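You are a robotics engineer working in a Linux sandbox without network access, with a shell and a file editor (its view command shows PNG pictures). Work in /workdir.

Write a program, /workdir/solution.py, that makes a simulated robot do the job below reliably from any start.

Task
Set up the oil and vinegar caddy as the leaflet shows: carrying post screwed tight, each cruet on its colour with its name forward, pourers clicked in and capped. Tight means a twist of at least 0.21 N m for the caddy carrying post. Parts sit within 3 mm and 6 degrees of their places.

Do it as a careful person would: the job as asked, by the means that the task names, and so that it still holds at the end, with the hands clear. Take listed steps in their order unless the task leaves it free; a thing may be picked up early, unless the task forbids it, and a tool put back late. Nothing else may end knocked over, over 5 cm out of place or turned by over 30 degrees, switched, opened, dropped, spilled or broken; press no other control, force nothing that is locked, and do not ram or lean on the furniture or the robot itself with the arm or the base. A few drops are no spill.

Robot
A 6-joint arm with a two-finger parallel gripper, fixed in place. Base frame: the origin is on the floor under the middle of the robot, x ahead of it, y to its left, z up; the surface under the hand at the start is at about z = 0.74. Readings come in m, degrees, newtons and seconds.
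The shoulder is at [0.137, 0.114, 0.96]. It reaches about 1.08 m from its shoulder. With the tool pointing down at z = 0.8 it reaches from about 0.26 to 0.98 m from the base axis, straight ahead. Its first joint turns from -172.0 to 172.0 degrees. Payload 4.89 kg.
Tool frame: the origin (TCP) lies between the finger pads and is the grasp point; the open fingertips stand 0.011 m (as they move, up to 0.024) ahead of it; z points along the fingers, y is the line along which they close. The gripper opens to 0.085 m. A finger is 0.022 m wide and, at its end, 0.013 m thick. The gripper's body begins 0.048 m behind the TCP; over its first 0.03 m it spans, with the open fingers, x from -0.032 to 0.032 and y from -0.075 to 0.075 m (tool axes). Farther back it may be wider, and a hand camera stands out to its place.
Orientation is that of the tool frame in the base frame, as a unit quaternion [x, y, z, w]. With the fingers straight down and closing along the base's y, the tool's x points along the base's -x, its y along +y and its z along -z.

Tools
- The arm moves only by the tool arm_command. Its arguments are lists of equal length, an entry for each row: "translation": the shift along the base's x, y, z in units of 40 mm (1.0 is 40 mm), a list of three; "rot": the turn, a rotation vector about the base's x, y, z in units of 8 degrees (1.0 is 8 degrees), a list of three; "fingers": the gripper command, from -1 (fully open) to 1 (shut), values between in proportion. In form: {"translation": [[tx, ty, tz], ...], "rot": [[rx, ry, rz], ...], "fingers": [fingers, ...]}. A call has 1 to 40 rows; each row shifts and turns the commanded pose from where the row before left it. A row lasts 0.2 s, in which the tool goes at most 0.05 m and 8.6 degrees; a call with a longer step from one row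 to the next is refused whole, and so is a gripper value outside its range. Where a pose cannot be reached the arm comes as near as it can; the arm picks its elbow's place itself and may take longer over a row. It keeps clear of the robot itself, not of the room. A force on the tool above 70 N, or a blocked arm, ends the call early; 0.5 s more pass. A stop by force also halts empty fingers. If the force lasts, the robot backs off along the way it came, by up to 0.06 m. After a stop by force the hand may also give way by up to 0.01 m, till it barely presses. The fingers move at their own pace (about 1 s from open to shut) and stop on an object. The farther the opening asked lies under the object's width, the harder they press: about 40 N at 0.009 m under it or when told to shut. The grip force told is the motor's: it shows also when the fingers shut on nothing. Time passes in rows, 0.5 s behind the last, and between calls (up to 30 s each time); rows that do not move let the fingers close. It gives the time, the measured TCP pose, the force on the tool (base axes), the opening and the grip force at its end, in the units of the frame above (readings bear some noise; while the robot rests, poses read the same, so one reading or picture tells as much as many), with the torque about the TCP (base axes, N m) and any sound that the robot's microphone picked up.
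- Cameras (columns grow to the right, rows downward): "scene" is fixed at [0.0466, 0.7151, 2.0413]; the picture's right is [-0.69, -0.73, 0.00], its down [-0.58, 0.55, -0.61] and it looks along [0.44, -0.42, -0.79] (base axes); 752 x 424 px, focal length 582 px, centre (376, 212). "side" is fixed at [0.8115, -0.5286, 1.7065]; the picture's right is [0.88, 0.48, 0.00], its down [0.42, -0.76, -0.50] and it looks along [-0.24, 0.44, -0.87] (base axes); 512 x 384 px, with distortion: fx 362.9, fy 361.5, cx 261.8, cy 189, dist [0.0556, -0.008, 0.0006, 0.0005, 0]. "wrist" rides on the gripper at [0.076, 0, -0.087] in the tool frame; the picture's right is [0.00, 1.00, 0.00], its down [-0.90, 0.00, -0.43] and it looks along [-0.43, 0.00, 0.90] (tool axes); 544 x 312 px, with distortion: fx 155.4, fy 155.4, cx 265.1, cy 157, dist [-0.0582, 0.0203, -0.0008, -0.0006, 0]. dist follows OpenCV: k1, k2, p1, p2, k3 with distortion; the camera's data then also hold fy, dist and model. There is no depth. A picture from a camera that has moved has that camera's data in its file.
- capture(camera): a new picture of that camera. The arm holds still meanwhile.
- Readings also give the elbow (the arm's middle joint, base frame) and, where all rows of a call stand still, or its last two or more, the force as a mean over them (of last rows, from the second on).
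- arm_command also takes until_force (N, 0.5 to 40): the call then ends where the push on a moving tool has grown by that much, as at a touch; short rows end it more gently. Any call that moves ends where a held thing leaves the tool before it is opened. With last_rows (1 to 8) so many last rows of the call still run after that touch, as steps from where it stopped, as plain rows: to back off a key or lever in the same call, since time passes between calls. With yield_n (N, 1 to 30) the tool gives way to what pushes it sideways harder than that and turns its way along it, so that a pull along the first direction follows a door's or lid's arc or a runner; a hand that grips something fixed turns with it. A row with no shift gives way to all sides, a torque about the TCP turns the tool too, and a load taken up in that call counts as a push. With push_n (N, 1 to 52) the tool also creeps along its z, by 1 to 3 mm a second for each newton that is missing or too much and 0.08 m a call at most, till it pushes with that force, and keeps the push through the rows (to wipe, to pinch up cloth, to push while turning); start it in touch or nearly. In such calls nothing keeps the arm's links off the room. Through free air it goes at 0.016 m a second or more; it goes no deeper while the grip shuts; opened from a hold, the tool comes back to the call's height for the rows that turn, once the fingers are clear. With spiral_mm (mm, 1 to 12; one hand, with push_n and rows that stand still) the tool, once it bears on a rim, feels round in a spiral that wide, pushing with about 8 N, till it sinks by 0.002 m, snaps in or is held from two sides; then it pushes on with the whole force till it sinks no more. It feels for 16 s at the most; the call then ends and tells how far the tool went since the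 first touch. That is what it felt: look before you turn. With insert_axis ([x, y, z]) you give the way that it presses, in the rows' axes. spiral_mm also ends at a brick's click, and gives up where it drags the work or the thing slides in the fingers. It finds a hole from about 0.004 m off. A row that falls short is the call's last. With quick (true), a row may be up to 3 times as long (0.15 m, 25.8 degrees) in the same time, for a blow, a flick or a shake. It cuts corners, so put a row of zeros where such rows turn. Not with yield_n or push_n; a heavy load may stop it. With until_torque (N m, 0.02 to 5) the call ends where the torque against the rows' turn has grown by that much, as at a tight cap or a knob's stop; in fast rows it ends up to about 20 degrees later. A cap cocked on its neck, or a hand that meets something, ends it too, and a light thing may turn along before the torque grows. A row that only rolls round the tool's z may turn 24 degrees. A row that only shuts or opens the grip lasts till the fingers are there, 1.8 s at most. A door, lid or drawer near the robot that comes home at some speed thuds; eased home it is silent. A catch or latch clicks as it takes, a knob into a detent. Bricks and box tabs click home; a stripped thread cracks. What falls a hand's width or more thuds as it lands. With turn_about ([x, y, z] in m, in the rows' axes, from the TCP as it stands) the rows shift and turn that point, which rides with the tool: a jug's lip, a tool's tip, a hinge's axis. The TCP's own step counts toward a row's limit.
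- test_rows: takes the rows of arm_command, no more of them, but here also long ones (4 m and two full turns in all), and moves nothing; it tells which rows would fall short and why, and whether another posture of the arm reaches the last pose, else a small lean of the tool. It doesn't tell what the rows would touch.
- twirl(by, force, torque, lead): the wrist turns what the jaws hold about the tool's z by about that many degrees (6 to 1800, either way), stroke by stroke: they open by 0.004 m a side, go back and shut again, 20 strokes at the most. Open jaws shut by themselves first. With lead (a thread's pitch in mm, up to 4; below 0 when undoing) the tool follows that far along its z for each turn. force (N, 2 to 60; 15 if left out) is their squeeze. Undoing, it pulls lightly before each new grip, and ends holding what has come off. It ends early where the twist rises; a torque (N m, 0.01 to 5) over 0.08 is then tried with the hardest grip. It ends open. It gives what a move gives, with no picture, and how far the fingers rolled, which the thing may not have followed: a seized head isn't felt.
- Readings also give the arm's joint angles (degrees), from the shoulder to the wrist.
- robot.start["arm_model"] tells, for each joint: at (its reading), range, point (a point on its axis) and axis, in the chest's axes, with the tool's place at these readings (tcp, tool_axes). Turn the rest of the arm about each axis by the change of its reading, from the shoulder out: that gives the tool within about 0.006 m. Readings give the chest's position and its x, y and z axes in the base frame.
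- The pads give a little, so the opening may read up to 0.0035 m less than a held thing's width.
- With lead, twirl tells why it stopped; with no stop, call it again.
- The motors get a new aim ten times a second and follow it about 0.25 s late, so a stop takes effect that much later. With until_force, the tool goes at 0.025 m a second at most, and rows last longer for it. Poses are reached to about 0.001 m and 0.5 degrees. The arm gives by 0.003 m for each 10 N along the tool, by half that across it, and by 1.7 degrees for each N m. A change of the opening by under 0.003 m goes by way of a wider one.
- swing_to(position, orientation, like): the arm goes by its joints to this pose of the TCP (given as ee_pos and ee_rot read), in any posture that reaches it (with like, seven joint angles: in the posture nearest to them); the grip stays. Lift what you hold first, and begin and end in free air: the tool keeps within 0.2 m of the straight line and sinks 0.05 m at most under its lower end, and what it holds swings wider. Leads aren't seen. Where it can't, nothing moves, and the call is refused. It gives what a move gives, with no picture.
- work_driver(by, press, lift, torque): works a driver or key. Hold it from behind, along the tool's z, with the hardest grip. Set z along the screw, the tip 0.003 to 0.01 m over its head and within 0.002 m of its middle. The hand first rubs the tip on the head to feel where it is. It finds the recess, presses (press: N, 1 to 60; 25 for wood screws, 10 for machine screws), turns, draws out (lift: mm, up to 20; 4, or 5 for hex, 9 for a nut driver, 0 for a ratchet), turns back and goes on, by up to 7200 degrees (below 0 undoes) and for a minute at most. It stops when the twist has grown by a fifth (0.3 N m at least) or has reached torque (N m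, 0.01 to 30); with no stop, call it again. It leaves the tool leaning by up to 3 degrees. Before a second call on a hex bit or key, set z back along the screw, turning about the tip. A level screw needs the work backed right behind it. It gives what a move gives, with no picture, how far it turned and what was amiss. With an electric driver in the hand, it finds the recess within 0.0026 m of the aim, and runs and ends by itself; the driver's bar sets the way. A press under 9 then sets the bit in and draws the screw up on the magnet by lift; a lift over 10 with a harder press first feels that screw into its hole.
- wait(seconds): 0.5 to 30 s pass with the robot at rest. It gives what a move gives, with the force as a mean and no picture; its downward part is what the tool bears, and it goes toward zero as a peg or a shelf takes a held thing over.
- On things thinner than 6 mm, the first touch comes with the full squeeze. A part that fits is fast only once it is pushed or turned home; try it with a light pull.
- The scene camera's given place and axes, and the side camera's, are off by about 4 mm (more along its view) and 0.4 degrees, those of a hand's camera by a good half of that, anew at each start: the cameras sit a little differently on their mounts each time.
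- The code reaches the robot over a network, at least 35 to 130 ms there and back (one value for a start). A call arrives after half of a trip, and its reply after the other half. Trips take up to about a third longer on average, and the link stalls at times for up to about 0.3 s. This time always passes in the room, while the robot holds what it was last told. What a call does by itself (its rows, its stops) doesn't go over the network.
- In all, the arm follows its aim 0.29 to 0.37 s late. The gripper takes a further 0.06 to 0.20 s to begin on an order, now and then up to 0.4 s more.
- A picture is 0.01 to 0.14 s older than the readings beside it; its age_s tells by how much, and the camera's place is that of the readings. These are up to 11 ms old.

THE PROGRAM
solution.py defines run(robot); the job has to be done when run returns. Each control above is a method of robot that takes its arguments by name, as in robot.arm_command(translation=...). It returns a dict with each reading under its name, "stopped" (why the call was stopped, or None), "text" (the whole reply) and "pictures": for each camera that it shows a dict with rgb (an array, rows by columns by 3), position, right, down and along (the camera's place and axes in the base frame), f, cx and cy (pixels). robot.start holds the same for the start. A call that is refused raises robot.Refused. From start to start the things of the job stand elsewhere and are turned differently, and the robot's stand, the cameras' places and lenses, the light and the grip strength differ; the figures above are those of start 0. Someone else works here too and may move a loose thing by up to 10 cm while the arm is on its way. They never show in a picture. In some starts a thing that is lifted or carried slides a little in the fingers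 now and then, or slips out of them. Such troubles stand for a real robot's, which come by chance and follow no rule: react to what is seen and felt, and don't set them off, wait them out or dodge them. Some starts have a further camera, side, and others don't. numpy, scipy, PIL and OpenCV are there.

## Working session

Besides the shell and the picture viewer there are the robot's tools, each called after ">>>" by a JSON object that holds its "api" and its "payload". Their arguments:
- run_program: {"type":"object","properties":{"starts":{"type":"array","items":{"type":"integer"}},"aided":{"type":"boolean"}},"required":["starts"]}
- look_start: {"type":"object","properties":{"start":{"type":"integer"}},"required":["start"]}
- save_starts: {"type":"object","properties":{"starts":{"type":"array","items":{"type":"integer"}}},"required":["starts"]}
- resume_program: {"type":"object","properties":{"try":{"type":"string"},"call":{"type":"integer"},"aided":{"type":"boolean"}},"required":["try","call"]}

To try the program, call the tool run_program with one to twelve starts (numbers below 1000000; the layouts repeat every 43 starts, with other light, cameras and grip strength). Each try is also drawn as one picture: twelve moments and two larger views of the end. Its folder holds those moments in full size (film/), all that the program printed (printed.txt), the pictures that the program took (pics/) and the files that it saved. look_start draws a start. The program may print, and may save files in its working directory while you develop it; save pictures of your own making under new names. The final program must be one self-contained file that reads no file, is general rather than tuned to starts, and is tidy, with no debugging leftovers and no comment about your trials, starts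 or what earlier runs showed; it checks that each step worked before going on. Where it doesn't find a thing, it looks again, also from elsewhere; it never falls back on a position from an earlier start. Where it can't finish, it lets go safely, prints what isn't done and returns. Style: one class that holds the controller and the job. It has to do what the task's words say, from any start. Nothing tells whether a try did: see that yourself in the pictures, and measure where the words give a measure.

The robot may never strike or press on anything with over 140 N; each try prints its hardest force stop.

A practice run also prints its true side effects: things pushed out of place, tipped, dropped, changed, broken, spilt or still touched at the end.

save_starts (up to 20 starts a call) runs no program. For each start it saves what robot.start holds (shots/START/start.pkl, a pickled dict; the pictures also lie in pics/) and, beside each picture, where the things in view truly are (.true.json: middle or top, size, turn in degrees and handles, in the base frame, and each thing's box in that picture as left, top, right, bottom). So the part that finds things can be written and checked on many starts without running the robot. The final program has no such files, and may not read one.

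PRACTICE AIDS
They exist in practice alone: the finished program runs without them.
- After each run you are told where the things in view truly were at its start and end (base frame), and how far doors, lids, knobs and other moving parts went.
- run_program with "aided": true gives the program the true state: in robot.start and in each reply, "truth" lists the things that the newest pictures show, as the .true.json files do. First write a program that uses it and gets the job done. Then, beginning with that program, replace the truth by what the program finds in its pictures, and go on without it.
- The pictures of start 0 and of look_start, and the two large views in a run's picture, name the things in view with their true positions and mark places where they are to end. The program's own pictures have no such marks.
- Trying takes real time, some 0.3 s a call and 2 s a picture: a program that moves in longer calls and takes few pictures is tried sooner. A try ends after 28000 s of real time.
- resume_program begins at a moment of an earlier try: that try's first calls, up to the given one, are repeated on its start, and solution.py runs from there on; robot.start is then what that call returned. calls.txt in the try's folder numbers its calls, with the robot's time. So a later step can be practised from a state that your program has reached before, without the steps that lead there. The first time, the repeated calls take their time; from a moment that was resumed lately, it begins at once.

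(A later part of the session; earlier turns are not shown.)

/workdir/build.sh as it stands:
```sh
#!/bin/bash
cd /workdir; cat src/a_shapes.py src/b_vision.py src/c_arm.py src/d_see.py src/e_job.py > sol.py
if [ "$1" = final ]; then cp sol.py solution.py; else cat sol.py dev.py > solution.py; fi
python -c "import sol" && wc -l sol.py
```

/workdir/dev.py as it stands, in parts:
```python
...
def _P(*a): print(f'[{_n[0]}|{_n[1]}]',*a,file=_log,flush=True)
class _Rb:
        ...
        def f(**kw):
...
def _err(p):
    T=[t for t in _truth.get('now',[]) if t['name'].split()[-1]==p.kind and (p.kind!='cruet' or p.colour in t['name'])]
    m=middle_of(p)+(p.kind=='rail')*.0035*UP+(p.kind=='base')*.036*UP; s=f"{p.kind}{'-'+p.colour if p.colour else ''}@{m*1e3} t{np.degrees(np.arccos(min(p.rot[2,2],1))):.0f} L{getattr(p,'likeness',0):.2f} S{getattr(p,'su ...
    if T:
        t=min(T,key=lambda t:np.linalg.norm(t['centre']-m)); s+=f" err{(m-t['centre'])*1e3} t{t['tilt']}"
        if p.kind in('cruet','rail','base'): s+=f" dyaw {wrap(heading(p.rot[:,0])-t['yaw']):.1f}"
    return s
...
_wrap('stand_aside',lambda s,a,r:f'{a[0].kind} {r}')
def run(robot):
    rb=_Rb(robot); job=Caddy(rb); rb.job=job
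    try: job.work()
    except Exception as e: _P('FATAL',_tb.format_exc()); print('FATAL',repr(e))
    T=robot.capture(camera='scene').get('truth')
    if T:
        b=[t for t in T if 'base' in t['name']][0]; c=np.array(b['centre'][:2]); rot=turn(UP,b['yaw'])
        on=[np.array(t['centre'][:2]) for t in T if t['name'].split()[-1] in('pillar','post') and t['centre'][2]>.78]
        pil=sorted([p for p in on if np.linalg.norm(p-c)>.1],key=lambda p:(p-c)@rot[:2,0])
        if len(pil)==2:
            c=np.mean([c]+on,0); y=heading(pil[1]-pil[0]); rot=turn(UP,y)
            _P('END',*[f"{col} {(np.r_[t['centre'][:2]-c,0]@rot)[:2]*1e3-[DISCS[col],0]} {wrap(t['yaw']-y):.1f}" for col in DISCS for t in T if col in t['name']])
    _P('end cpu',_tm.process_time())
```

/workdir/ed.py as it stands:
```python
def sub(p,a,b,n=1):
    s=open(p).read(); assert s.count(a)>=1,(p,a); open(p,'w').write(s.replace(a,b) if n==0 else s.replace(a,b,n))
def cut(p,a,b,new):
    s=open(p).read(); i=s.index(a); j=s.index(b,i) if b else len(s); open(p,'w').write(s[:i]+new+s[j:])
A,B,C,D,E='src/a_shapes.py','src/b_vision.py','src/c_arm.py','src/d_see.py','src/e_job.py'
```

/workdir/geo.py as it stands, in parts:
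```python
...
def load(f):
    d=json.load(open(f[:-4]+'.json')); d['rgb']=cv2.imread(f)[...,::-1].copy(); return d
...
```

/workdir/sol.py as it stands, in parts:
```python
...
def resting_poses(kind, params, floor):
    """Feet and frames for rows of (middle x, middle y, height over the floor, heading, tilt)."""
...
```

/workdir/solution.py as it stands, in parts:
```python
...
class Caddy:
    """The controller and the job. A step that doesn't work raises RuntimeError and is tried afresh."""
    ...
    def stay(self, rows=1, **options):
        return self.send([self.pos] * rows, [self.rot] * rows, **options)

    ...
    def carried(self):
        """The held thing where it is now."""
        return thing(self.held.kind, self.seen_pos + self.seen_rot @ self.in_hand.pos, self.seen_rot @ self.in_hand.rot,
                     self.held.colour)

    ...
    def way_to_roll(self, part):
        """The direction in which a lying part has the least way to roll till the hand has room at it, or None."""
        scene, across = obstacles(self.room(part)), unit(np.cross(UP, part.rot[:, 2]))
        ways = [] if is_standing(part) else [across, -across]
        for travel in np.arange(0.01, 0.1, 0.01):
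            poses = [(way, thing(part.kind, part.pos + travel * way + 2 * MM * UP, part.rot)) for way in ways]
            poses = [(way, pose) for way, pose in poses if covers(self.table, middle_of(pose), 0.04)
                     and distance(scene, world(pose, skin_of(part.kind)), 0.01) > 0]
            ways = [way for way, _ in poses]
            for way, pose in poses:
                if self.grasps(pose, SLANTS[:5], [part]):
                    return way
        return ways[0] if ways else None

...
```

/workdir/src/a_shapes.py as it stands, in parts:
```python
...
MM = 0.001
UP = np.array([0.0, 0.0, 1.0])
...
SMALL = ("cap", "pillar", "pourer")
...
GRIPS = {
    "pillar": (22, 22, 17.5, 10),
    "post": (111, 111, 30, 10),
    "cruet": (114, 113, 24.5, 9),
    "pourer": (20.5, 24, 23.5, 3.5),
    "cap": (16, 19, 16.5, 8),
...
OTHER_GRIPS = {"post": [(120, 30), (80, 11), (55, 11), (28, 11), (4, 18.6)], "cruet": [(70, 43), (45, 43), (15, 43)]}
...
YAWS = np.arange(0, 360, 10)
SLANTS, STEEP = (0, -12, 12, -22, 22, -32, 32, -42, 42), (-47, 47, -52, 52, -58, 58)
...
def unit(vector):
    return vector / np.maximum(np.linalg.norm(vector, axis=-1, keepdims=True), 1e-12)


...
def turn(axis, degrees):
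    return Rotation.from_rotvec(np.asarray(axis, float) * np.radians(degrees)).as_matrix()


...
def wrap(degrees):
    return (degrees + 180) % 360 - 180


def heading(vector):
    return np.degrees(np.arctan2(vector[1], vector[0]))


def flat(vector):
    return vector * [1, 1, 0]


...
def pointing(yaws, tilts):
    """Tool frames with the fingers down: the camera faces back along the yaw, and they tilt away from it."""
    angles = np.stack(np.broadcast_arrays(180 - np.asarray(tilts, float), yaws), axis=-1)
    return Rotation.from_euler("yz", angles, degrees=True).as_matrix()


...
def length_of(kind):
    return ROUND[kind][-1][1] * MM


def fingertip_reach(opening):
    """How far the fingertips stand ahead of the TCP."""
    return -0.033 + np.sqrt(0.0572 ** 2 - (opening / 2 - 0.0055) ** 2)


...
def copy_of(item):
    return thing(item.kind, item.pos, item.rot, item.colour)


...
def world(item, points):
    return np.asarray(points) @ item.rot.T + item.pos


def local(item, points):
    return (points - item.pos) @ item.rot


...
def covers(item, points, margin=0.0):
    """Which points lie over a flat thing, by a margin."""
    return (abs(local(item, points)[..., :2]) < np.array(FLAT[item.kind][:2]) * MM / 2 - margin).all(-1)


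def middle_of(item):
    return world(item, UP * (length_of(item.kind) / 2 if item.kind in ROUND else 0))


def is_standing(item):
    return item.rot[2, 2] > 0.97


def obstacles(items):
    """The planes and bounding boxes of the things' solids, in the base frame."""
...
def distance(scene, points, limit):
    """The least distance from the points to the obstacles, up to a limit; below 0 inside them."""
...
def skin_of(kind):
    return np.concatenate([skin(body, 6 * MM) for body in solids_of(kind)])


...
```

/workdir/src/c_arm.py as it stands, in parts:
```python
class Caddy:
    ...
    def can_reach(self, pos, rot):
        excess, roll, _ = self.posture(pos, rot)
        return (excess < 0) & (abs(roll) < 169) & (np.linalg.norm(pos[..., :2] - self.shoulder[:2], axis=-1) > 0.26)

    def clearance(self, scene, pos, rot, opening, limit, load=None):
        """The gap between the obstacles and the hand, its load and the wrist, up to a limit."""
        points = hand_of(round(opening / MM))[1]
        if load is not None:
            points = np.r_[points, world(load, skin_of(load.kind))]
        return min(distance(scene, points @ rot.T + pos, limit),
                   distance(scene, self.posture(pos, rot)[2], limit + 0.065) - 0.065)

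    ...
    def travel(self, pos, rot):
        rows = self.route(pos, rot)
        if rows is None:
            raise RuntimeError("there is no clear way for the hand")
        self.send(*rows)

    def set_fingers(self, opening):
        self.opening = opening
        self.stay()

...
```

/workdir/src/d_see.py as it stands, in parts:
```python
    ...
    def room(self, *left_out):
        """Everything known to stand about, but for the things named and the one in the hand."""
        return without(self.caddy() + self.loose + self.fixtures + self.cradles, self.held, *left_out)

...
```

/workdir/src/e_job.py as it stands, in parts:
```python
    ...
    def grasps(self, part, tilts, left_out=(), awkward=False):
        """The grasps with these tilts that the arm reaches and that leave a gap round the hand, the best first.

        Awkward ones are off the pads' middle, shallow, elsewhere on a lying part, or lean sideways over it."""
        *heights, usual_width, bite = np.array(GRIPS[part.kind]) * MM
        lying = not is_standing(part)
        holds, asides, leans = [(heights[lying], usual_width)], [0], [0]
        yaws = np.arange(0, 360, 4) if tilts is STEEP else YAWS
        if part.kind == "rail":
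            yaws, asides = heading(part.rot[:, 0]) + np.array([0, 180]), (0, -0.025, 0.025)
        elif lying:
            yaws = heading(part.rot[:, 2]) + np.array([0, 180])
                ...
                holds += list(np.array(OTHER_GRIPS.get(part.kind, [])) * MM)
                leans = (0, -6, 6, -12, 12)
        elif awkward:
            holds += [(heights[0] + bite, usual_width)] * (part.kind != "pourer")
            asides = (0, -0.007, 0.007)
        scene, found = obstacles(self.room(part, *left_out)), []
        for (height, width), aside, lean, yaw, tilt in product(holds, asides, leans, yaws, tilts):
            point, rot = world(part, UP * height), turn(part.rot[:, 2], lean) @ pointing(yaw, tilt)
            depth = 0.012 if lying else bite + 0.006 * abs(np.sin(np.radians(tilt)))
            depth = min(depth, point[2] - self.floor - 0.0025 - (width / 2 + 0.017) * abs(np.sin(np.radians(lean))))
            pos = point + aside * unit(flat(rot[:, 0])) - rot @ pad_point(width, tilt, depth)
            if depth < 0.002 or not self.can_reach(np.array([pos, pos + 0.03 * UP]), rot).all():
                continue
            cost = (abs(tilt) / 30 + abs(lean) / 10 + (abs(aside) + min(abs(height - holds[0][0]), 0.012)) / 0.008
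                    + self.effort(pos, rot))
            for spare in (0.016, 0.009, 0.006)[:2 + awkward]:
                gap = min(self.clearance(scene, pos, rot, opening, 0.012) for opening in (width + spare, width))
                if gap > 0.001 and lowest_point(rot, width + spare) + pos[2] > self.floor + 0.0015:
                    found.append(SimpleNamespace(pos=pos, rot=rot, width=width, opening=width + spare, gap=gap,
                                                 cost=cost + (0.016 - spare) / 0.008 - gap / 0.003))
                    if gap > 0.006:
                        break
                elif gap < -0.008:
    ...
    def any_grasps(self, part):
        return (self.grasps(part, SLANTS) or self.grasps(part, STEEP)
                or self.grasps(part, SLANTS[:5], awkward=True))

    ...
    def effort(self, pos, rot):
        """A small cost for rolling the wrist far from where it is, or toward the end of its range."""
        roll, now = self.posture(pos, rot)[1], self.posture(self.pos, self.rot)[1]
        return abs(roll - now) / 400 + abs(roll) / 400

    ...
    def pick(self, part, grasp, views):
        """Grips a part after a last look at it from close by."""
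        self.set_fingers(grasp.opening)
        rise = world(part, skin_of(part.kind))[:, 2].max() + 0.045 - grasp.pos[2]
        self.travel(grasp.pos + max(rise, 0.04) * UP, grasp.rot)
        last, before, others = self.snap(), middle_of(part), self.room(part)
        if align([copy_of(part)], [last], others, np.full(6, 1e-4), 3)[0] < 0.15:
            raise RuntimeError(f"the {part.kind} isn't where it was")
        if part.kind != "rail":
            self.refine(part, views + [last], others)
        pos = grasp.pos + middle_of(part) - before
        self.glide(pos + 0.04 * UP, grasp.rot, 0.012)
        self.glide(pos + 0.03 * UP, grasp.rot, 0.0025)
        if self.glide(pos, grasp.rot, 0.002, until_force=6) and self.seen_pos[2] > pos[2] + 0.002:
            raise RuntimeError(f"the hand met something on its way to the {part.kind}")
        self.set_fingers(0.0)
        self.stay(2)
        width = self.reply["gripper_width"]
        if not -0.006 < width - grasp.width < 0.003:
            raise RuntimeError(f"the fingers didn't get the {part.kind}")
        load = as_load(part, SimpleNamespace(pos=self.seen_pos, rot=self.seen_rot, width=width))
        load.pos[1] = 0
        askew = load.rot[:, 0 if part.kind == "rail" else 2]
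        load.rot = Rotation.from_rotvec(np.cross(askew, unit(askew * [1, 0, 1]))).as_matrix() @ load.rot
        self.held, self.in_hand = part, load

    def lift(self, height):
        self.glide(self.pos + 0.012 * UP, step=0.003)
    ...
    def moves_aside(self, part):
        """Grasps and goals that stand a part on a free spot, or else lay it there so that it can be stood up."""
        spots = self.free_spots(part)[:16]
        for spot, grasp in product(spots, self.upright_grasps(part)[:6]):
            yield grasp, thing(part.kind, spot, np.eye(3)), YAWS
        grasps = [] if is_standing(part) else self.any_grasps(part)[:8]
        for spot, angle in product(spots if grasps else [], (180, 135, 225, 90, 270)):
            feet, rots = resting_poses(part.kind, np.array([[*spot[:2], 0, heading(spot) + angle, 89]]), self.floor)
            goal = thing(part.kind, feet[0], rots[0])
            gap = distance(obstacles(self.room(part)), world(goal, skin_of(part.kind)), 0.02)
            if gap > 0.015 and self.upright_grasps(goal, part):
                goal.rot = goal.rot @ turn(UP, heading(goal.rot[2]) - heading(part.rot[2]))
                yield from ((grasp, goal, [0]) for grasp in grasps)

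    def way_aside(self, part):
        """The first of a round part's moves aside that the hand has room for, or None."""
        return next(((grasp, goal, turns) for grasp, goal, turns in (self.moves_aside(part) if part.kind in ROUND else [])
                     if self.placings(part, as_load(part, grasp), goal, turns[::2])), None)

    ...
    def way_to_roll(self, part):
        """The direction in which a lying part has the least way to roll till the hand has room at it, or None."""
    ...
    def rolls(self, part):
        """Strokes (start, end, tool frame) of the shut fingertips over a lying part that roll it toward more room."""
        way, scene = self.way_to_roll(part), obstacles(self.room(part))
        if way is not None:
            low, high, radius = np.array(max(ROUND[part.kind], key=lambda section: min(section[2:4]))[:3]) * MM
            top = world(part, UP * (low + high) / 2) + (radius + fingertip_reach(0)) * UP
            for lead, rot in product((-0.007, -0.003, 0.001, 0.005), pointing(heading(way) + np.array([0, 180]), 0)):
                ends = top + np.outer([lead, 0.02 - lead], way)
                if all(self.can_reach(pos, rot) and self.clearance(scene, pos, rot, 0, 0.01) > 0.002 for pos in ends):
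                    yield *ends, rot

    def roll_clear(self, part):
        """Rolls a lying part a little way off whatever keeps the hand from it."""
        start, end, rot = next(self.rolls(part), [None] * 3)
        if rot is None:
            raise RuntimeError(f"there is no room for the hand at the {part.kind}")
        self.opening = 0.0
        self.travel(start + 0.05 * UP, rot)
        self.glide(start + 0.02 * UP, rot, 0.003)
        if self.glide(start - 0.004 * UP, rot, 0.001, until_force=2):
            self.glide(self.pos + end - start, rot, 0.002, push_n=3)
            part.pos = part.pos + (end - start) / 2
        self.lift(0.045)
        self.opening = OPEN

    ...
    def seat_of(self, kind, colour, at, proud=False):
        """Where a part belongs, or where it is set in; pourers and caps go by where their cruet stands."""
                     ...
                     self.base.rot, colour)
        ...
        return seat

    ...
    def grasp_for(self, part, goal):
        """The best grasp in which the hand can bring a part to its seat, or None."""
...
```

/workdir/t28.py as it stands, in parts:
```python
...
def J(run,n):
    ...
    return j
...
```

```bash
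cd /workdir && cat > t50.py <<'EOF'
# Monte Carlo: lying parts right next to the caddy / holder / leaflet; is there a plan?
from t28 import *
rng=np.random.default_rng(int(sys.argv[1]))
cases=[('022_start18',51,'post'),('022_start30',142,'cap'),('022_start23',158,'pourer'),('022_start2',85,'cruet'),('022_start1',31,'pillar')]
for run,n,kind in cases:
    j0=J(run,n); res=[]
    for k in range(int(sys.argv[2])):
        j=J(run,n) if k==0 else j; j.pos=np.array([.7,0,1.1]); j.reply=dict(gripper_width=.085)
        p=[i for i in j.loose if i.kind==kind][0]
        sc=obstacles(j.room(p)); near=obstacles([j.base]+[f for f in j.fixtures if f.kind!='wall'])
        while True:
            c=world(j.table,[rng.uniform(-.5,.5),rng.uniform(-.26,.26),0]); f,r=resting_poses(kind,np.array([[*c[:2],0,rng.uniform(0,360),89]]),j.floor)
            p.pos,p.rot=f[0],r[0]; pts=world(p,skin_of(kind))
            if distance(sc,pts,.01)>0 and distance(near,pts,.02)<.008 and covers(j.table,pts).all(): break
        goal=j.seat_of(kind,'red',127 if kind in('cap','pourer','cruet') else 0 if kind=='post' else 168,True)
        t0=time.time()
        out='direct' if j.grasp_for(p,goal) else 'aside' if j.way_aside(p) else 'roll' if next(j.rolls(p),None) else 'NONE'
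        if out=='NONE':
            L=j.loose; j.loose=[p]
            if j.way_aside(p) or next(j.rolls(p),None): out='room'
            j.loose=L
        res.append(out)
        if out=='NONE':
            who=min([j.base]+j.fixtures,key=lambda f:distance(obstacles([f]),pts,.05))
            print('  ',kind,'near',who.kind,(local(who,middle_of(p))*1e3).round(),'hd',round(wrap(heading(p.rot[:,2])-heading(who.rot[:,0]))),'r',np.linalg.norm(p.pos[:2]).round(2),f'{time.time()-t0:.0f}s',flush=True)
    print(run,kind,{o:res.count(o) for o in set(res)},flush=True)
EOF
(timeout 560 python3 t50.py 1 15 > /tmp/a.txt 2>&1 & timeout 560 python3 t50.py 2 15 > /tmp/b.txt 2>&1; wait); cat /tmp/a.txt /tmp/b.txt
```

```text
   post near leaflet [253. 135.  14.] hd -120 r 1.05 3s
022_start18 post {'aside': 13, 'NONE': 1, 'room': 1}
   cap near base [-8. 53.  8.] hd -4 r 0.8 7s
   cap near leaflet [226.  84.   8.] hd 179 r 1.03 1s
   cap near base [141. -49.   8.] hd 173 r 0.67 6s
   cap near leaflet [-231.  152.    8.] hd 161 r 1.16 0s
   cap near base [-196.  -20.    8.] hd 75 r 0.79 5s
022_start30 cap {'aside': 3, 'NONE': 5, 'direct': 4, 'roll': 3}
   pourer near cradle [-83. -48.  12.] hd -169 r 0.69 10s
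   pourer near base [ 92. -65.  12.] hd -133 r 0.58 8s
   pourer near base [-103.   56.   12.] hd 153 r 0.68 10s
   pourer near base [-202.    4.   12.] hd -53 r 0.69 7s
   pourer near leaflet [-234.  135.   12.] hd 144 r 1.02 2s
022_start23 pourer {'aside': 5, 'NONE': 5, 'direct': 3, 'roll': 2}
022_start2 cruet {'aside': 15}
   pillar near leaflet [-228.  131.    9.] hd -50 r 1.1 1s
   pillar near leaflet [-100.  -14.    9.] hd 7 r 0.92 2s
022_start1 pillar {'aside': 6, 'NONE': 2, 'room': 5, 'roll': 2}
022_start18 post {'aside': 15}
   cap near holder [-122.   38.    8.] hd 58 r 0.8 3s
   cap near cradle [-121.  -25.    8.] hd 63 r 0.84 7s
022_start30 cap {'roll': 4, 'NONE': 2, 'direct': 2, 'aside': 7}
   pourer near leaflet [230. 190.  12.] hd 57 r 0.99 2s
   pourer near leaflet [-229.  113.   12.] hd 44 r 1.01 1s
   pourer near leaflet [229. 108.  12.] hd 77 r 0.9 2s
   pourer near leaflet [184.  -7.  12.] hd 16 r 0.8 3s
   pourer near leaflet [193. -10.  12.] hd 22 r 0.8 3s
   pourer near base [ 27. -66.  12.] hd -138 r 0.57 12s
   pourer near cradle [-128.  -24.   12.] hd 109 r 0.69 13s
022_start23 pourer {'direct': 2, 'NONE': 7, 'aside': 5, 'roll': 1}
   cruet near leaflet [279. 186.  23.] hd 12 r 0.95 3s
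022_start2 cruet {'roll': 1, 'NONE': 1, 'aside': 13}
   pillar near leaflet [-230.   11.    9.] hd -114 r 0.98 2s
   pillar near leaflet [-236.   63.    9.] hd -158 r 1.02 1s
022_start1 pillar {'room': 3, 'NONE': 2, 'aside': 8, 'roll': 2}
```

```bash
cd /workdir && python3 - <<'EOF'
from ed import *
cut(E,'''        Awkward ones are off''','''            depth = 0.012 if lying''','''        Awkward ones are off the pads' middle or shallow; on a lying part they are at another place, from end
        to end, or lean sideways."""
        *heights, usual_width, bite = np.array(GRIPS[part.kind]) * MM
        lying, axis = not is_standing(part), part.rot[:, 2]
        holds, asides, leans, yaws = [(heights[lying], usual_width, 0)], [0], [0], np.array([0, 180])
        if part.kind == "rail":
            yaws, asides = yaws + heading(part.rot[:, 0]), (0, -0.025, 0.025)
        elif lying:
            yaws = yaws + heading(axis)
            if awkward:
                holds += [(heights[1] - along, usual_width, 0) for along in (0.006, 0.011)]
                holds += [(height * MM, width * MM, 0) for height, width in OTHER_GRIPS.get(part.kind, [])]
                if part.kind in SMALL:
                    holds.append((length_of(part.kind) / 2, np.ptp(skin_of(part.kind) @ (unit(flat(axis)) @ part.rot)), 90))
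                leans = (0, -6, 6, -12, 12)
        else:
            yaws = np.arange(0, 360, 4) if tilts is STEEP else YAWS
            if awkward:
                holds += [(heights[0] + bite, usual_width, 0)] * (part.kind != "pourer")
                asides = (0, -0.007, 0.007)
        scene, found = obstacles(self.room(part, *left_out)), []
        for (height, width, swing), aside, lean, yaw, tilt in product(holds, asides, leans, yaws, tilts):
            point, rot = world(part, UP * height), turn(turn(UP, swing) @ axis, lean) @ pointing(yaw + swing, tilt)
''')
sub(E,'''            cost = (abs(tilt) / 30 + abs(lean) / 10 + (abs(aside) + min(abs(height - holds[0][0]), 0.012)) / 0.008
                    + self.effort(pos, rot))''','''            cost = (abs(tilt) / 30 + abs(lean) / 10 + (abs(aside) + min(abs(height - holds[0][0]), 0.012)) / 0.008
                    + swing / 45 + self.effort(pos, rot))''')
sub(E,'''self.grasps(part, SLANTS[:5], awkward=True))''','''self.grasps(part, SLANTS[:5] if is_standing(part) else SLANTS, awkward=True))''')
sub(E,'''        load.pos[1] = 0
        askew = load.rot[:, 0 if part.kind == "rail" else 2]
        load.rot = Rotation.from_rotvec(np.cross(askew, unit(askew * [1, 0, 1]))).as_matrix() @ load.rot
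''','''        askew = load.rot[:, 0 if part.kind == "rail" else 2]
        if abs(askew[1]) < 0.5:
            load.pos[1] = 0
            load.rot = Rotation.from_rotvec(np.cross(askew, unit(askew * [1, 0, 1]))).as_matrix() @ load.rot
''')
sub(E,'''        for spot, angle in product(spots if grasps else [], (180, 135, 225, 90, 270)):
            feet, rots = resting_poses(part.kind, np.array([[*spot[:2], 0, heading(spot) + angle, 89]]), self.floor)
''','''        tilt = np.degrees(np.arccos(part.rot[2, 2])) if grasps and part.kind in SMALL else 89
        for spot, angle in product(spots if grasps else [], (180, 135, 225, 90, 270)):
            feet, rots = resting_poses(part.kind, np.array([[*spot[:2], 0, heading(spot) + angle, tilt]]), self.floor)
''')
EOF
./build.sh; sed -i "s/^cases=.*/cases=[('022_start30',142,'cap'),('022_start23',158,'pourer'),('022_start1',31,'pillar')]/" t50.py
(timeout 570 python3 t50.py 1 20 > /tmp/a.txt 2>&1 & timeout 570 python3 t50.py 2 20 > /tmp/b.txt 2>&1; wait); cat /tmp/a.txt /tmp/b.txt
```

```text
1765 sol.py
   cap near base [-64. -62.   8.] hd -123 r 0.71 14s
   cap near leaflet [-154.  -14.    8.] hd -133 r 0.99 3s
   cap near base [-74.  62.   8.] hd -97 r 0.84 14s
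   cap near leaflet [-226.   60.    8.] hd 180 r 1.07 1s
   cap near base [198.  21.   8.] hd 140 r 0.73 8s
   cap near leaflet [-37. -16.   8.] hd -132 r 0.96 6s
   cap near leaflet [-226.  146.    8.] hd 76 r 1.15 1s
   cap near base [11. 60.  8.] hd 49 r 0.79 15s
   cap near base [107.  55.   8.] hd 24 r 0.77 13s
   cap near leaflet [-228.  150.    8.] hd -34 r 1.18 1s
022_start30 cap {'roll': 4, 'direct': 2, 'NONE': 10, 'aside': 4}
   pourer near leaflet [223. 170.  12.] hd -88 r 1.01 3s
   pourer near base [ 7. 55. 12.] hd -6 r 0.68 15s
   pourer near base [150. -54.  12.] hd 170 r 0.59 11s
   pourer near leaflet [177. -15.  12.] hd -17 r 0.81 7s
   pourer near base [140. -52.  12.] hd 165 r 0.58 10s
022_start23 pourer {'roll': 1, 'direct': 4, 'NONE': 5, 'aside': 10}
   pillar near leaflet [237.  48.   9.] hd 177 r 1.02 1s
   pillar near leaflet [-227.  106.    9.] hd 59 r 1.04 1s
   pillar near leaflet [221. 119.   9.] hd 85 r 1.06 1s
   pillar near leaflet [-233.  144.    9.] hd 146 r 1.08 1s
022_start1 pillar {'room': 1, 'roll': 3, 'NONE': 4, 'aside': 12}
   cap near leaflet [224. 109.   8.] hd 130 r 1.04 1s
   cap near base [196.   0.   8.] hd 119 r 0.71 8s
   cap near leaflet [-150.   -6.    8.] hd 168 r 0.98 3s
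   cap near base [ 74. -58.   8.] hd -21 r 0.68 15s
   cap near cradle [-129.  -19.    8.] hd -175 r 0.86 17s
   cap near leaflet [225.  32.   8.] hd 106 r 0.96 2s
   cap near base [-116.  -56.    8.] hd -127 r 0.74 14s
022_start30 cap {'NONE': 7, 'aside': 12, 'roll': 1}
022_start23 pourer {'direct': 3, 'aside': 14, 'roll': 3}
   pillar near leaflet [-230.  107.    9.] hd 107 r 1.04 2s
022_start1 pillar {'NONE': 1, 'aside': 13, 'room': 3, 'roll': 3}
```

```bash
cd /workdir && python3 - <<'EOF'
from ed import *
cut(E,'''            top = world(part, UP * (low + high) / 2)''','''    def roll_clear''','''            axle = world(part, UP * (low + high) / 2)
            for tilt, swing, lead in product(SLANTS, sorted(range(-180, 180, 30), key=lambda angle: abs(wrap(2 * angle))),
                                             (-0.007, -0.003, 0.001, 0.005)):
                rot = pointing(heading(way) + swing, tilt)
                ends = axle - (radius + fingertip_reach(0)) * rot[:, 2] + np.outer([lead, 0.02 - lead], way)
                if all(self.can_reach(pos, rot) and self.clearance(scene, pos, rot, 0, 0.01) > 0.002 for pos in ends):
                    yield *ends, rot

''')
sub(E,'''        self.opening = 0.0
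        self.travel(start + 0.05 * UP, rot)''','''        self.set_fingers(0.0)
        self.travel(start + 0.05 * UP, rot)''')
sub(E,'0.002, push_n=3)','0.002, push_n=3, insert_axis=[0, 0, -1])')
sub('t50.py','''        out='direct' if j.grasp_for(p,goal) else 'aside' if j.way_aside(p) else 'roll' if next(j.rolls(p),None) else 'NONE'
''','''        p0=copy_of(p); out='NONE'
        for it in range(6):
            if j.grasp_for(p,goal) or j.way_aside(p): out=f'ok{it}'; break
            r=next(j.rolls(p),None)
            if r is None: break
            p.pos=p.pos+(r[1]-r[0])/2
        p.pos=p0.pos
''')
sub('t50.py',"f'{time.time()-t0:.0f}s'","f'{time.time()-t0:.0f}s it{it}',j.way_to_roll(p) is not None")
sub('t50.py',"and covers(j.table,pts).all(): break","and covers(j.table,pts).all() and local(j.table,c)[1]<.13: break")
EOF
./build.sh; (timeout 575 python3 t50.py 1 14 > /tmp/a.txt 2>&1 & timeout 575 python3 t50.py 2 14 > /tmp/b.txt 2>&1; wait); cat /tmp/a.txt /tmp/b.txt
```

```text
1767 sol.py
   cap near base [198.  21.   8.] hd 140 r 0.73 8s it0 False
   cap near base [107.  55.   8.] hd 24 r 0.77 11s it0 False
022_start30 cap {'ok0': 4, 'NONE': 2, 'ok1': 8}
   pourer near base [ 7. 55. 12.] hd -6 r 0.68 16s it0 False
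   pourer near leaflet [177. -15.  12.] hd -17 r 0.81 6s it0 False
022_start23 pourer {'ok0': 9, 'NONE': 2, 'ok1': 3}
022_start1 pillar {'ok0': 10, 'ok2': 1, 'room': 2, 'ok1': 1}
   cap near base [196.   0.   8.] hd 119 r 0.71 7s it0 False
022_start30 cap {'ok2': 1, 'ok0': 8, 'ok1': 4, 'NONE': 1}
022_start23 pourer {'ok1': 2, 'ok0': 12}
022_start1 pillar {'ok1': 1, 'room': 4, 'ok0': 9}
```

```bash
cd /workdir && python3 - <<'EOF'
from ed import *
sub(E,'''        scene, across = obstacles(self.room(part)), unit(np.cross(UP, part.rot[:, 2]))
        ways = [] if is_standing(part) else [across, -across]
''','''        scene, along = obstacles(self.room(part)), unit(flat(part.rot[:, 2]))
        ways = [] if is_standing(part) else [turn(UP, angle) @ along for angle in (90, -90, 45, -45, 135, -135, 0, 180)]
''')
sub('dev.py','''def run(robot):
    rb=''','''_DROP=[]
_send=Caddy.send
def _send2(s,P,R,**o):
    names=[x.name for x in _tb.extract_stack()]
    if s.held and s.held.kind in _DROP and 'look' in names and 'set_in' in names:
        _DROP.remove(s.held.kind); rng=np.random.default_rng(int(s.reply['time']*10)); k=int(len(P)*rng.uniform(.3,.95))
        _send(s,P[:k],R[:k]); h=s.held; _P('DROP',_err(s.carried())); s.held=None; s.set_fingers(s.in_hand.width+.01); s.stay(4); s.set_fingers(0.); s.held=h
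        raise RuntimeError('test drop')
    return _send(s,P,R,**o)
Caddy.send=_send2
def run(robot):
    rb=''')
EOF
./build.sh; sed -i "s/^_DROP=.*/_DROP=['pillar','pourer','pourer','cap','cap','cap']/" solution.py; python3 -c "import solution"; (timeout 575 python3 t50.py 1 10 > /tmp/a.txt 2>&1 & timeout 575 python3 t50.py 3 10 > /tmp/b.txt 2>&1; wait); cat /tmp/a.txt /tmp/b.txt
```

```text
1767 sol.py
022_start30 cap {'ok0': 1, 'ok3': 1, 'ok1': 8}
022_start23 pourer {'ok0': 8, 'ok2': 1, 'ok1': 1}
022_start1 pillar {'ok0': 9, 'ok1': 1}
022_start30 cap {'ok4': 1, 'ok0': 5, 'room': 1, 'ok2': 1, 'ok1': 2}
022_start23 pourer {'ok0': 8, 'ok1': 2}
022_start1 pillar {'ok0': 8, 'room': 1, 'ok1': 1}
```

>>> {"api": "run_program", "payload": {"starts": [18,3,6,19], "aided": true}}

```text
start 18: the program ran to its end; ended at 1995 s after 878 calls; force stops 0; side effects: cruet balsamic on the floor; picture: runs/023_start18/film.png
truly, at the start (base frame, m): cruet caddy base middle [0.583, 0.109, 0.776], turned -91.0 degrees; black caddy pillar middle [0.797, 0.045, 0.76], turned -55.0 degrees; black caddy pillar middle [0.534, -0.192, 0.76], turned 131.0 degrees; caddy guard rail middle [0.704, 0.103, 0.757], turned -86.0 degrees; green cruet middle [0.668, 0.383, 0.801], turned -30.0 degrees; white dust cap middle [0.795, -0.388, 0.754], turned 49.0 degrees; yellow cruet middle [0.539, 0.333, 0.801], turned 1.0 degrees; white dust cap middle [0.513, -0.145, 0.754], turned -49.0 degrees; blue cruet middle [0.77, 0.477, 0.801], turned -29.0 degrees; white dust cap middle [0.818, -0.218, 0.754], turned 146.0 degrees; red cruet middle [0.829, 0.38, 0.801], turned -62.0 degrees; white dust cap middle [0.553, -0.144, 0.754], turned 76.0 degrees; caddy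 carrying post middle [0.622, -0.087, 0.753], turned -83.0 degrees; steel pourer middle [0.787, -0.004, 0.764], turned 124.0 degrees; steel pourer middle [0.945, -0.197, 0.764], turned -65.0 degrees; steel pourer middle [0.547, -0.411, 0.764], turned -175.0 degrees
truly, at the end (base frame, m): cruet caddy base middle [0.583, 0.11, 0.776], turned -91.0 degrees; black caddy pillar middle [0.586, 0.278, 0.782], turned -105.0 degrees; black caddy pillar middle [0.581, -0.058, 0.782], turned 168.0 degrees; caddy guard rail middle [0.584, 0.111, 0.798], turned -91.0 degrees; green cruet middle [0.585, 0.238, 0.823], turned -91.0 degrees; white dust cap middle [0.795, -0.388, 0.754], turned 49.0 degrees; yellow cruet middle [0.585, 0.17, 0.823], turned -91.0 degrees; white dust cap middle [0.513, -0.145, 0.754], turned -49.0 degrees; blue cruet middle [0.582, 0.049, 0.823], turned -93.0 degrees; white dust cap middle [0.818, -0.218, 0.754], turned 146.0 degrees; red cruet middle [0.31, -0.047, 0.021], turned -84.0 degrees; white dust cap middle [0.553, -0.144, 0.754], turned 76.0 degrees; caddy carrying post middle [0.583, 0.11, 0.866], turned -72.0 degrees; steel pourer middle [0.787, -0.004, 0.764], turned 124.0 degrees; steel pourer middle [0.945, -0.197, 0.764], turned -65.0 degrees; steel pourer middle [0.547, -0.411, 0.764], turned -175.0 degrees
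the left pillar: test drop.
the right pillar: the pillar slipped out of the fingers.
the red cruet: the cruet slipped out of the fingers.
the red cruet: no cruet is to be seen.
the red cruet: no cruet is to be seen.
the red cruet: no cruet is to be seen.
the red cruet: no cruet is to be seen.
the red cruet: no cruet is to be seen.
the red cruet: no cruet is to be seen.
the red cruet: no cruet is to be seen.
Stopped, as the red cruet didn't work in 8 tries. Not done or not checked: the red cruet, the green pourer, the yellow pourer, the blue pourer, the red pourer, the green cap, the yellow cap, the blue cap, the red cap.

start 3: the program ran to its end; ended at 3033 s after 1386 calls; force stops 0; side effects: cruet hood1 on the floor; picture: runs/023_start3/film.png
truly, at the start (base frame, m): cruet caddy base middle [0.645, 0.022, 0.776], turned -87.0 degrees; black caddy pillar middle [0.822, -0.11, 0.76], turned -49.0 degrees; black caddy pillar middle [0.558, -0.213, 0.76], turned 74.0 degrees; caddy guard rail middle [0.757, 0.01, 0.757], turned -90.0 degrees; green cruet middle [0.806, 0.322, 0.801], turned 153.0 degrees; white dust cap middle [0.62, -0.228, 0.754], turned 118.0 degrees; yellow cruet middle [0.577, 0.361, 0.801], turned -97.0 degrees; white dust cap middle [0.55, -0.16, 0.754], turned -19.0 degrees; blue cruet middle [0.682, 0.308, 0.801], turned 80.0 degrees; white dust cap middle [0.975, -0.197, 0.754], turned 80.0 degrees; red cruet middle [0.886, 0.446, 0.801], turned 139.0 degrees; white dust cap middle [0.604, -0.313, 0.754], turned 4.0 degrees; caddy carrying post middle [0.766, -0.459, 0.804], turned 57.0 degrees; steel pourer middle [0.883, -0.412, 0.764], turned -118.0 degrees; steel pourer middle [0.634, -0.467, 0.764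], turned -149.0 degrees; steel pourer middle [0.629, -0.273, 0.764], turned -71.0 degrees
truly, at the end (base frame, m): cruet caddy base middle [0.645, 0.022, 0.776], turned -87.0 degrees; black caddy pillar middle [0.637, 0.19, 0.782], turned -46.0 degrees; black caddy pillar middle [0.653, -0.146, 0.782], turned -95.0 degrees; caddy guard rail middle [0.644, 0.022, 0.798], turned -87.0 degrees; green cruet middle [0.638, 0.149, 0.823], turned -87.0 degrees; white dust cap middle [0.641, 0.082, 0.91], turned -156.0 degrees; yellow cruet middle [0.641, 0.083, 0.823], turned -88.0 degrees; white dust cap middle [0.409, -0.055, 0.008], turned -87.0 degrees; blue cruet middle [0.647, -0.038, 0.823], turned -89.0 degrees; white dust cap middle [0.639, 0.148, 0.91], turned 22.0 degrees; red cruet middle [0.651, -0.104, 0.823], turned -87.0 degrees; white dust cap middle [0.647, -0.038, 0.91], turned -32.0 degrees; caddy carrying post middle [0.645, 0.022, 0.866], turned 30.0 degrees; steel pourer middle [0.641, 0.083, 0.894], turned -115.0 degrees; steel pourer middle [0.638, 0.149, 0.894], turned -145.0 degrees; steel pourer middle [0.647, -0.038, 0.894], turned -130.0 degrees
the left pillar: test drop.
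the green pourer: test drop.
the green pourer: test drop.
the green cap: test drop.
the green cap: test drop.
the green cap: test drop.
the red cap: no cap is to be seen.
the red cap: no cap is to be seen.
the red cap: no cap is to be seen.
the red cap: no cap is to be seen.
the red cap: no cap is to be seen.
the red cap: no cap is to be seen.
the red cap: no cap is to be seen.
the red cap: no cap is to be seen.
Stopped, as the red cap didn't work in 8 tries. Not done or not checked: the red cap, the green cap, the yellow cap, the blue cap.

start 6: the program ran to its end; ended at 4024 s after 1515 calls; force stops 0; side effects: none; picture: runs/023_start6/film.png
truly, at the start (base frame, m): cruet caddy base middle [0.675, 0.048, 0.776], turned -92.0 degrees; black caddy pillar middle [0.599, -0.229, 0.76], turned 0.0 degrees; black caddy pillar middle [0.554, 0.104, 0.76], turned 63.0 degrees; caddy guard rail middle [0.794, 0.056, 0.757], turned -87.0 degrees; green cruet middle [0.617, 0.342, 0.801], turned -67.0 degrees; white dust cap middle [0.582, -0.151, 0.754], turned -142.0 degrees; yellow cruet middle [0.579, 0.261, 0.801], turned 137.0 degrees; white dust cap middle [0.867, 0.005, 0.754], turned 100.0 degrees; blue cruet middle [0.701, 0.458, 0.801], turned 162.0 degrees; white dust cap middle [0.815, -0.157, 0.754], turned -24.0 degrees; red cruet middle [0.529, 0.332, 0.801], turned -3.0 degrees; white dust cap middle [0.696, -0.437, 0.754], turned 128.0 degrees; caddy carrying post middle [0.575, -0.056, 0.804], turned 175.0 degrees; steel pourer middle [0.588, -0.107, 0.764], turned -104.0 degrees; steel pourer middle [0.882, -0.227, 0.764], turned 93.0 degrees; steel pourer middle [0.975, -0.23, 0.764], turned -168.0 degrees
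truly, at the end (base frame, m): cruet caddy base middle [0.675, 0.049, 0.776], turned -92.0 degrees; black caddy pillar middle [0.67, -0.119, 0.782], turned 91.0 degrees; black caddy pillar middle [0.68, 0.217, 0.782], turned 82.0 degrees; caddy guard rail middle [0.675, 0.048, 0.798], turned -92.0 degrees; green cruet middle [0.679, 0.176, 0.823], turned -90.0 degrees; white dust cap middle [0.672, -0.012, 0.91], turned -173.0 degrees; yellow cruet middle [0.676, 0.109, 0.823], turned -92.0 degrees; white dust cap middle [0.671, -0.078, 0.91], turned -92.0 degrees; blue cruet middle [0.672, -0.012, 0.823], turned -93.0 degrees; white dust cap middle [0.676, 0.109, 0.91], turned -168.0 degrees; red cruet middle [0.671, -0.078, 0.823], turned -93.0 degrees; white dust cap middle [0.679, 0.176, 0.91], turned -132.0 degrees; caddy carrying post middle [0.675, 0.049, 0.866], turned -74.0 degrees; steel pourer middle [0.672, -0.012, 0.894], turned -90.0 degrees; steel pourer middle [0.671, -0.078, 0.894], turned -90.0 degrees; steel pourer middle [0.679, 0.176, 0.894], turned 151.0 degrees
the left pillar: test drop.
the green pourer: test drop.
the green pourer: test drop.
the blue pourer: the pourer slipped out of the fingers.
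the green cap: test drop.
the green cap: test drop.
the green cap: test drop.
the red cap: no cap is to be seen.
the red cap: the cap can't be gripped.
The caddy is set up.

start 19: the program ran to its end; ended at 2901 s after 1288 calls; force stops 0; side effects: none; picture: runs/023_start19/film.png
truly, at the start (base frame, m): cruet caddy base middle [0.607, 0.054, 0.776], turned -86.0 degrees; black caddy pillar middle [0.535, -0.398, 0.76], turned -120.0 degrees; black caddy pillar middle [0.526, -0.056, 0.76], turned -8.0 degrees; caddy guard rail middle [0.725, 0.023, 0.757], turned -97.0 degrees; green cruet middle [0.595, 0.486, 0.801], turned 152.0 degrees; white dust cap middle [0.782, -0.21, 0.754], turned -78.0 degrees; yellow cruet middle [0.511, 0.174, 0.801], turned 75.0 degrees; white dust cap middle [0.514, -0.466, 0.754], turned -138.0 degrees; blue cruet middle [0.614, 0.377, 0.801], turned -25.0 degrees; white dust cap middle [0.882, -0.266, 0.754], turned -94.0 degrees; red cruet middle [0.748, 0.466, 0.801], turned -62.0 degrees; white dust cap middle [0.585, -0.35, 0.754], turned 33.0 degrees; caddy carrying post middle [0.75, -0.069, 0.765], turned 45.0 degrees; steel pourer middle [0.511, 0.071, 0.764], turned -15.0 degrees; steel pourer middle [0.886, -0.357, 0.764], turned -102.0 degrees; steel pourer middle [0.84, -0.389, 0.764], turned -169.0 degrees
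truly, at the end (base frame, m): cruet caddy base middle [0.607, 0.053, 0.776], turned -86.0 degrees; black caddy pillar middle [0.596, 0.221, 0.782], turned -117.0 degrees; black caddy pillar middle [0.618, -0.114, 0.782], turned 140.0 degrees; caddy guard rail middle [0.607, 0.053, 0.798], turned -86.0 degrees; green cruet middle [0.599, 0.18, 0.823], turned -86.0 degrees; white dust cap middle [0.616, -0.073, 0.91], turned 137.0 degrees; yellow cruet middle [0.602, 0.113, 0.823], turned -86.0 degrees; white dust cap middle [0.599, 0.18, 0.91], turned -135.0 degrees; blue cruet middle [0.61, -0.006, 0.823], turned -86.0 degrees; white dust cap middle [0.61, -0.006, 0.91], turned 114.0 degrees; red cruet middle [0.615, -0.073, 0.823], turned -87.0 degrees; white dust cap middle [0.602, 0.113, 0.91], turned -24.0 degrees; caddy carrying post middle [0.607, 0.053, 0.866], turned 62.0 degrees; steel pourer middle [0.602, 0.113, 0.894], turned -21.0 degrees; steel pourer middle [0.61, -0.006, 0.894], turned -159.0 degrees; steel pourer middle [0.615, -0.073, 0.894], turned -5.0 degrees
the left pillar: test drop.
the green pourer: test drop.
the green pourer: test drop.
the green cap: test drop.
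the green cap: test drop.
the green cap: test drop.
the blue cap: the cap isn't where it was.
The caddy is set up.
```

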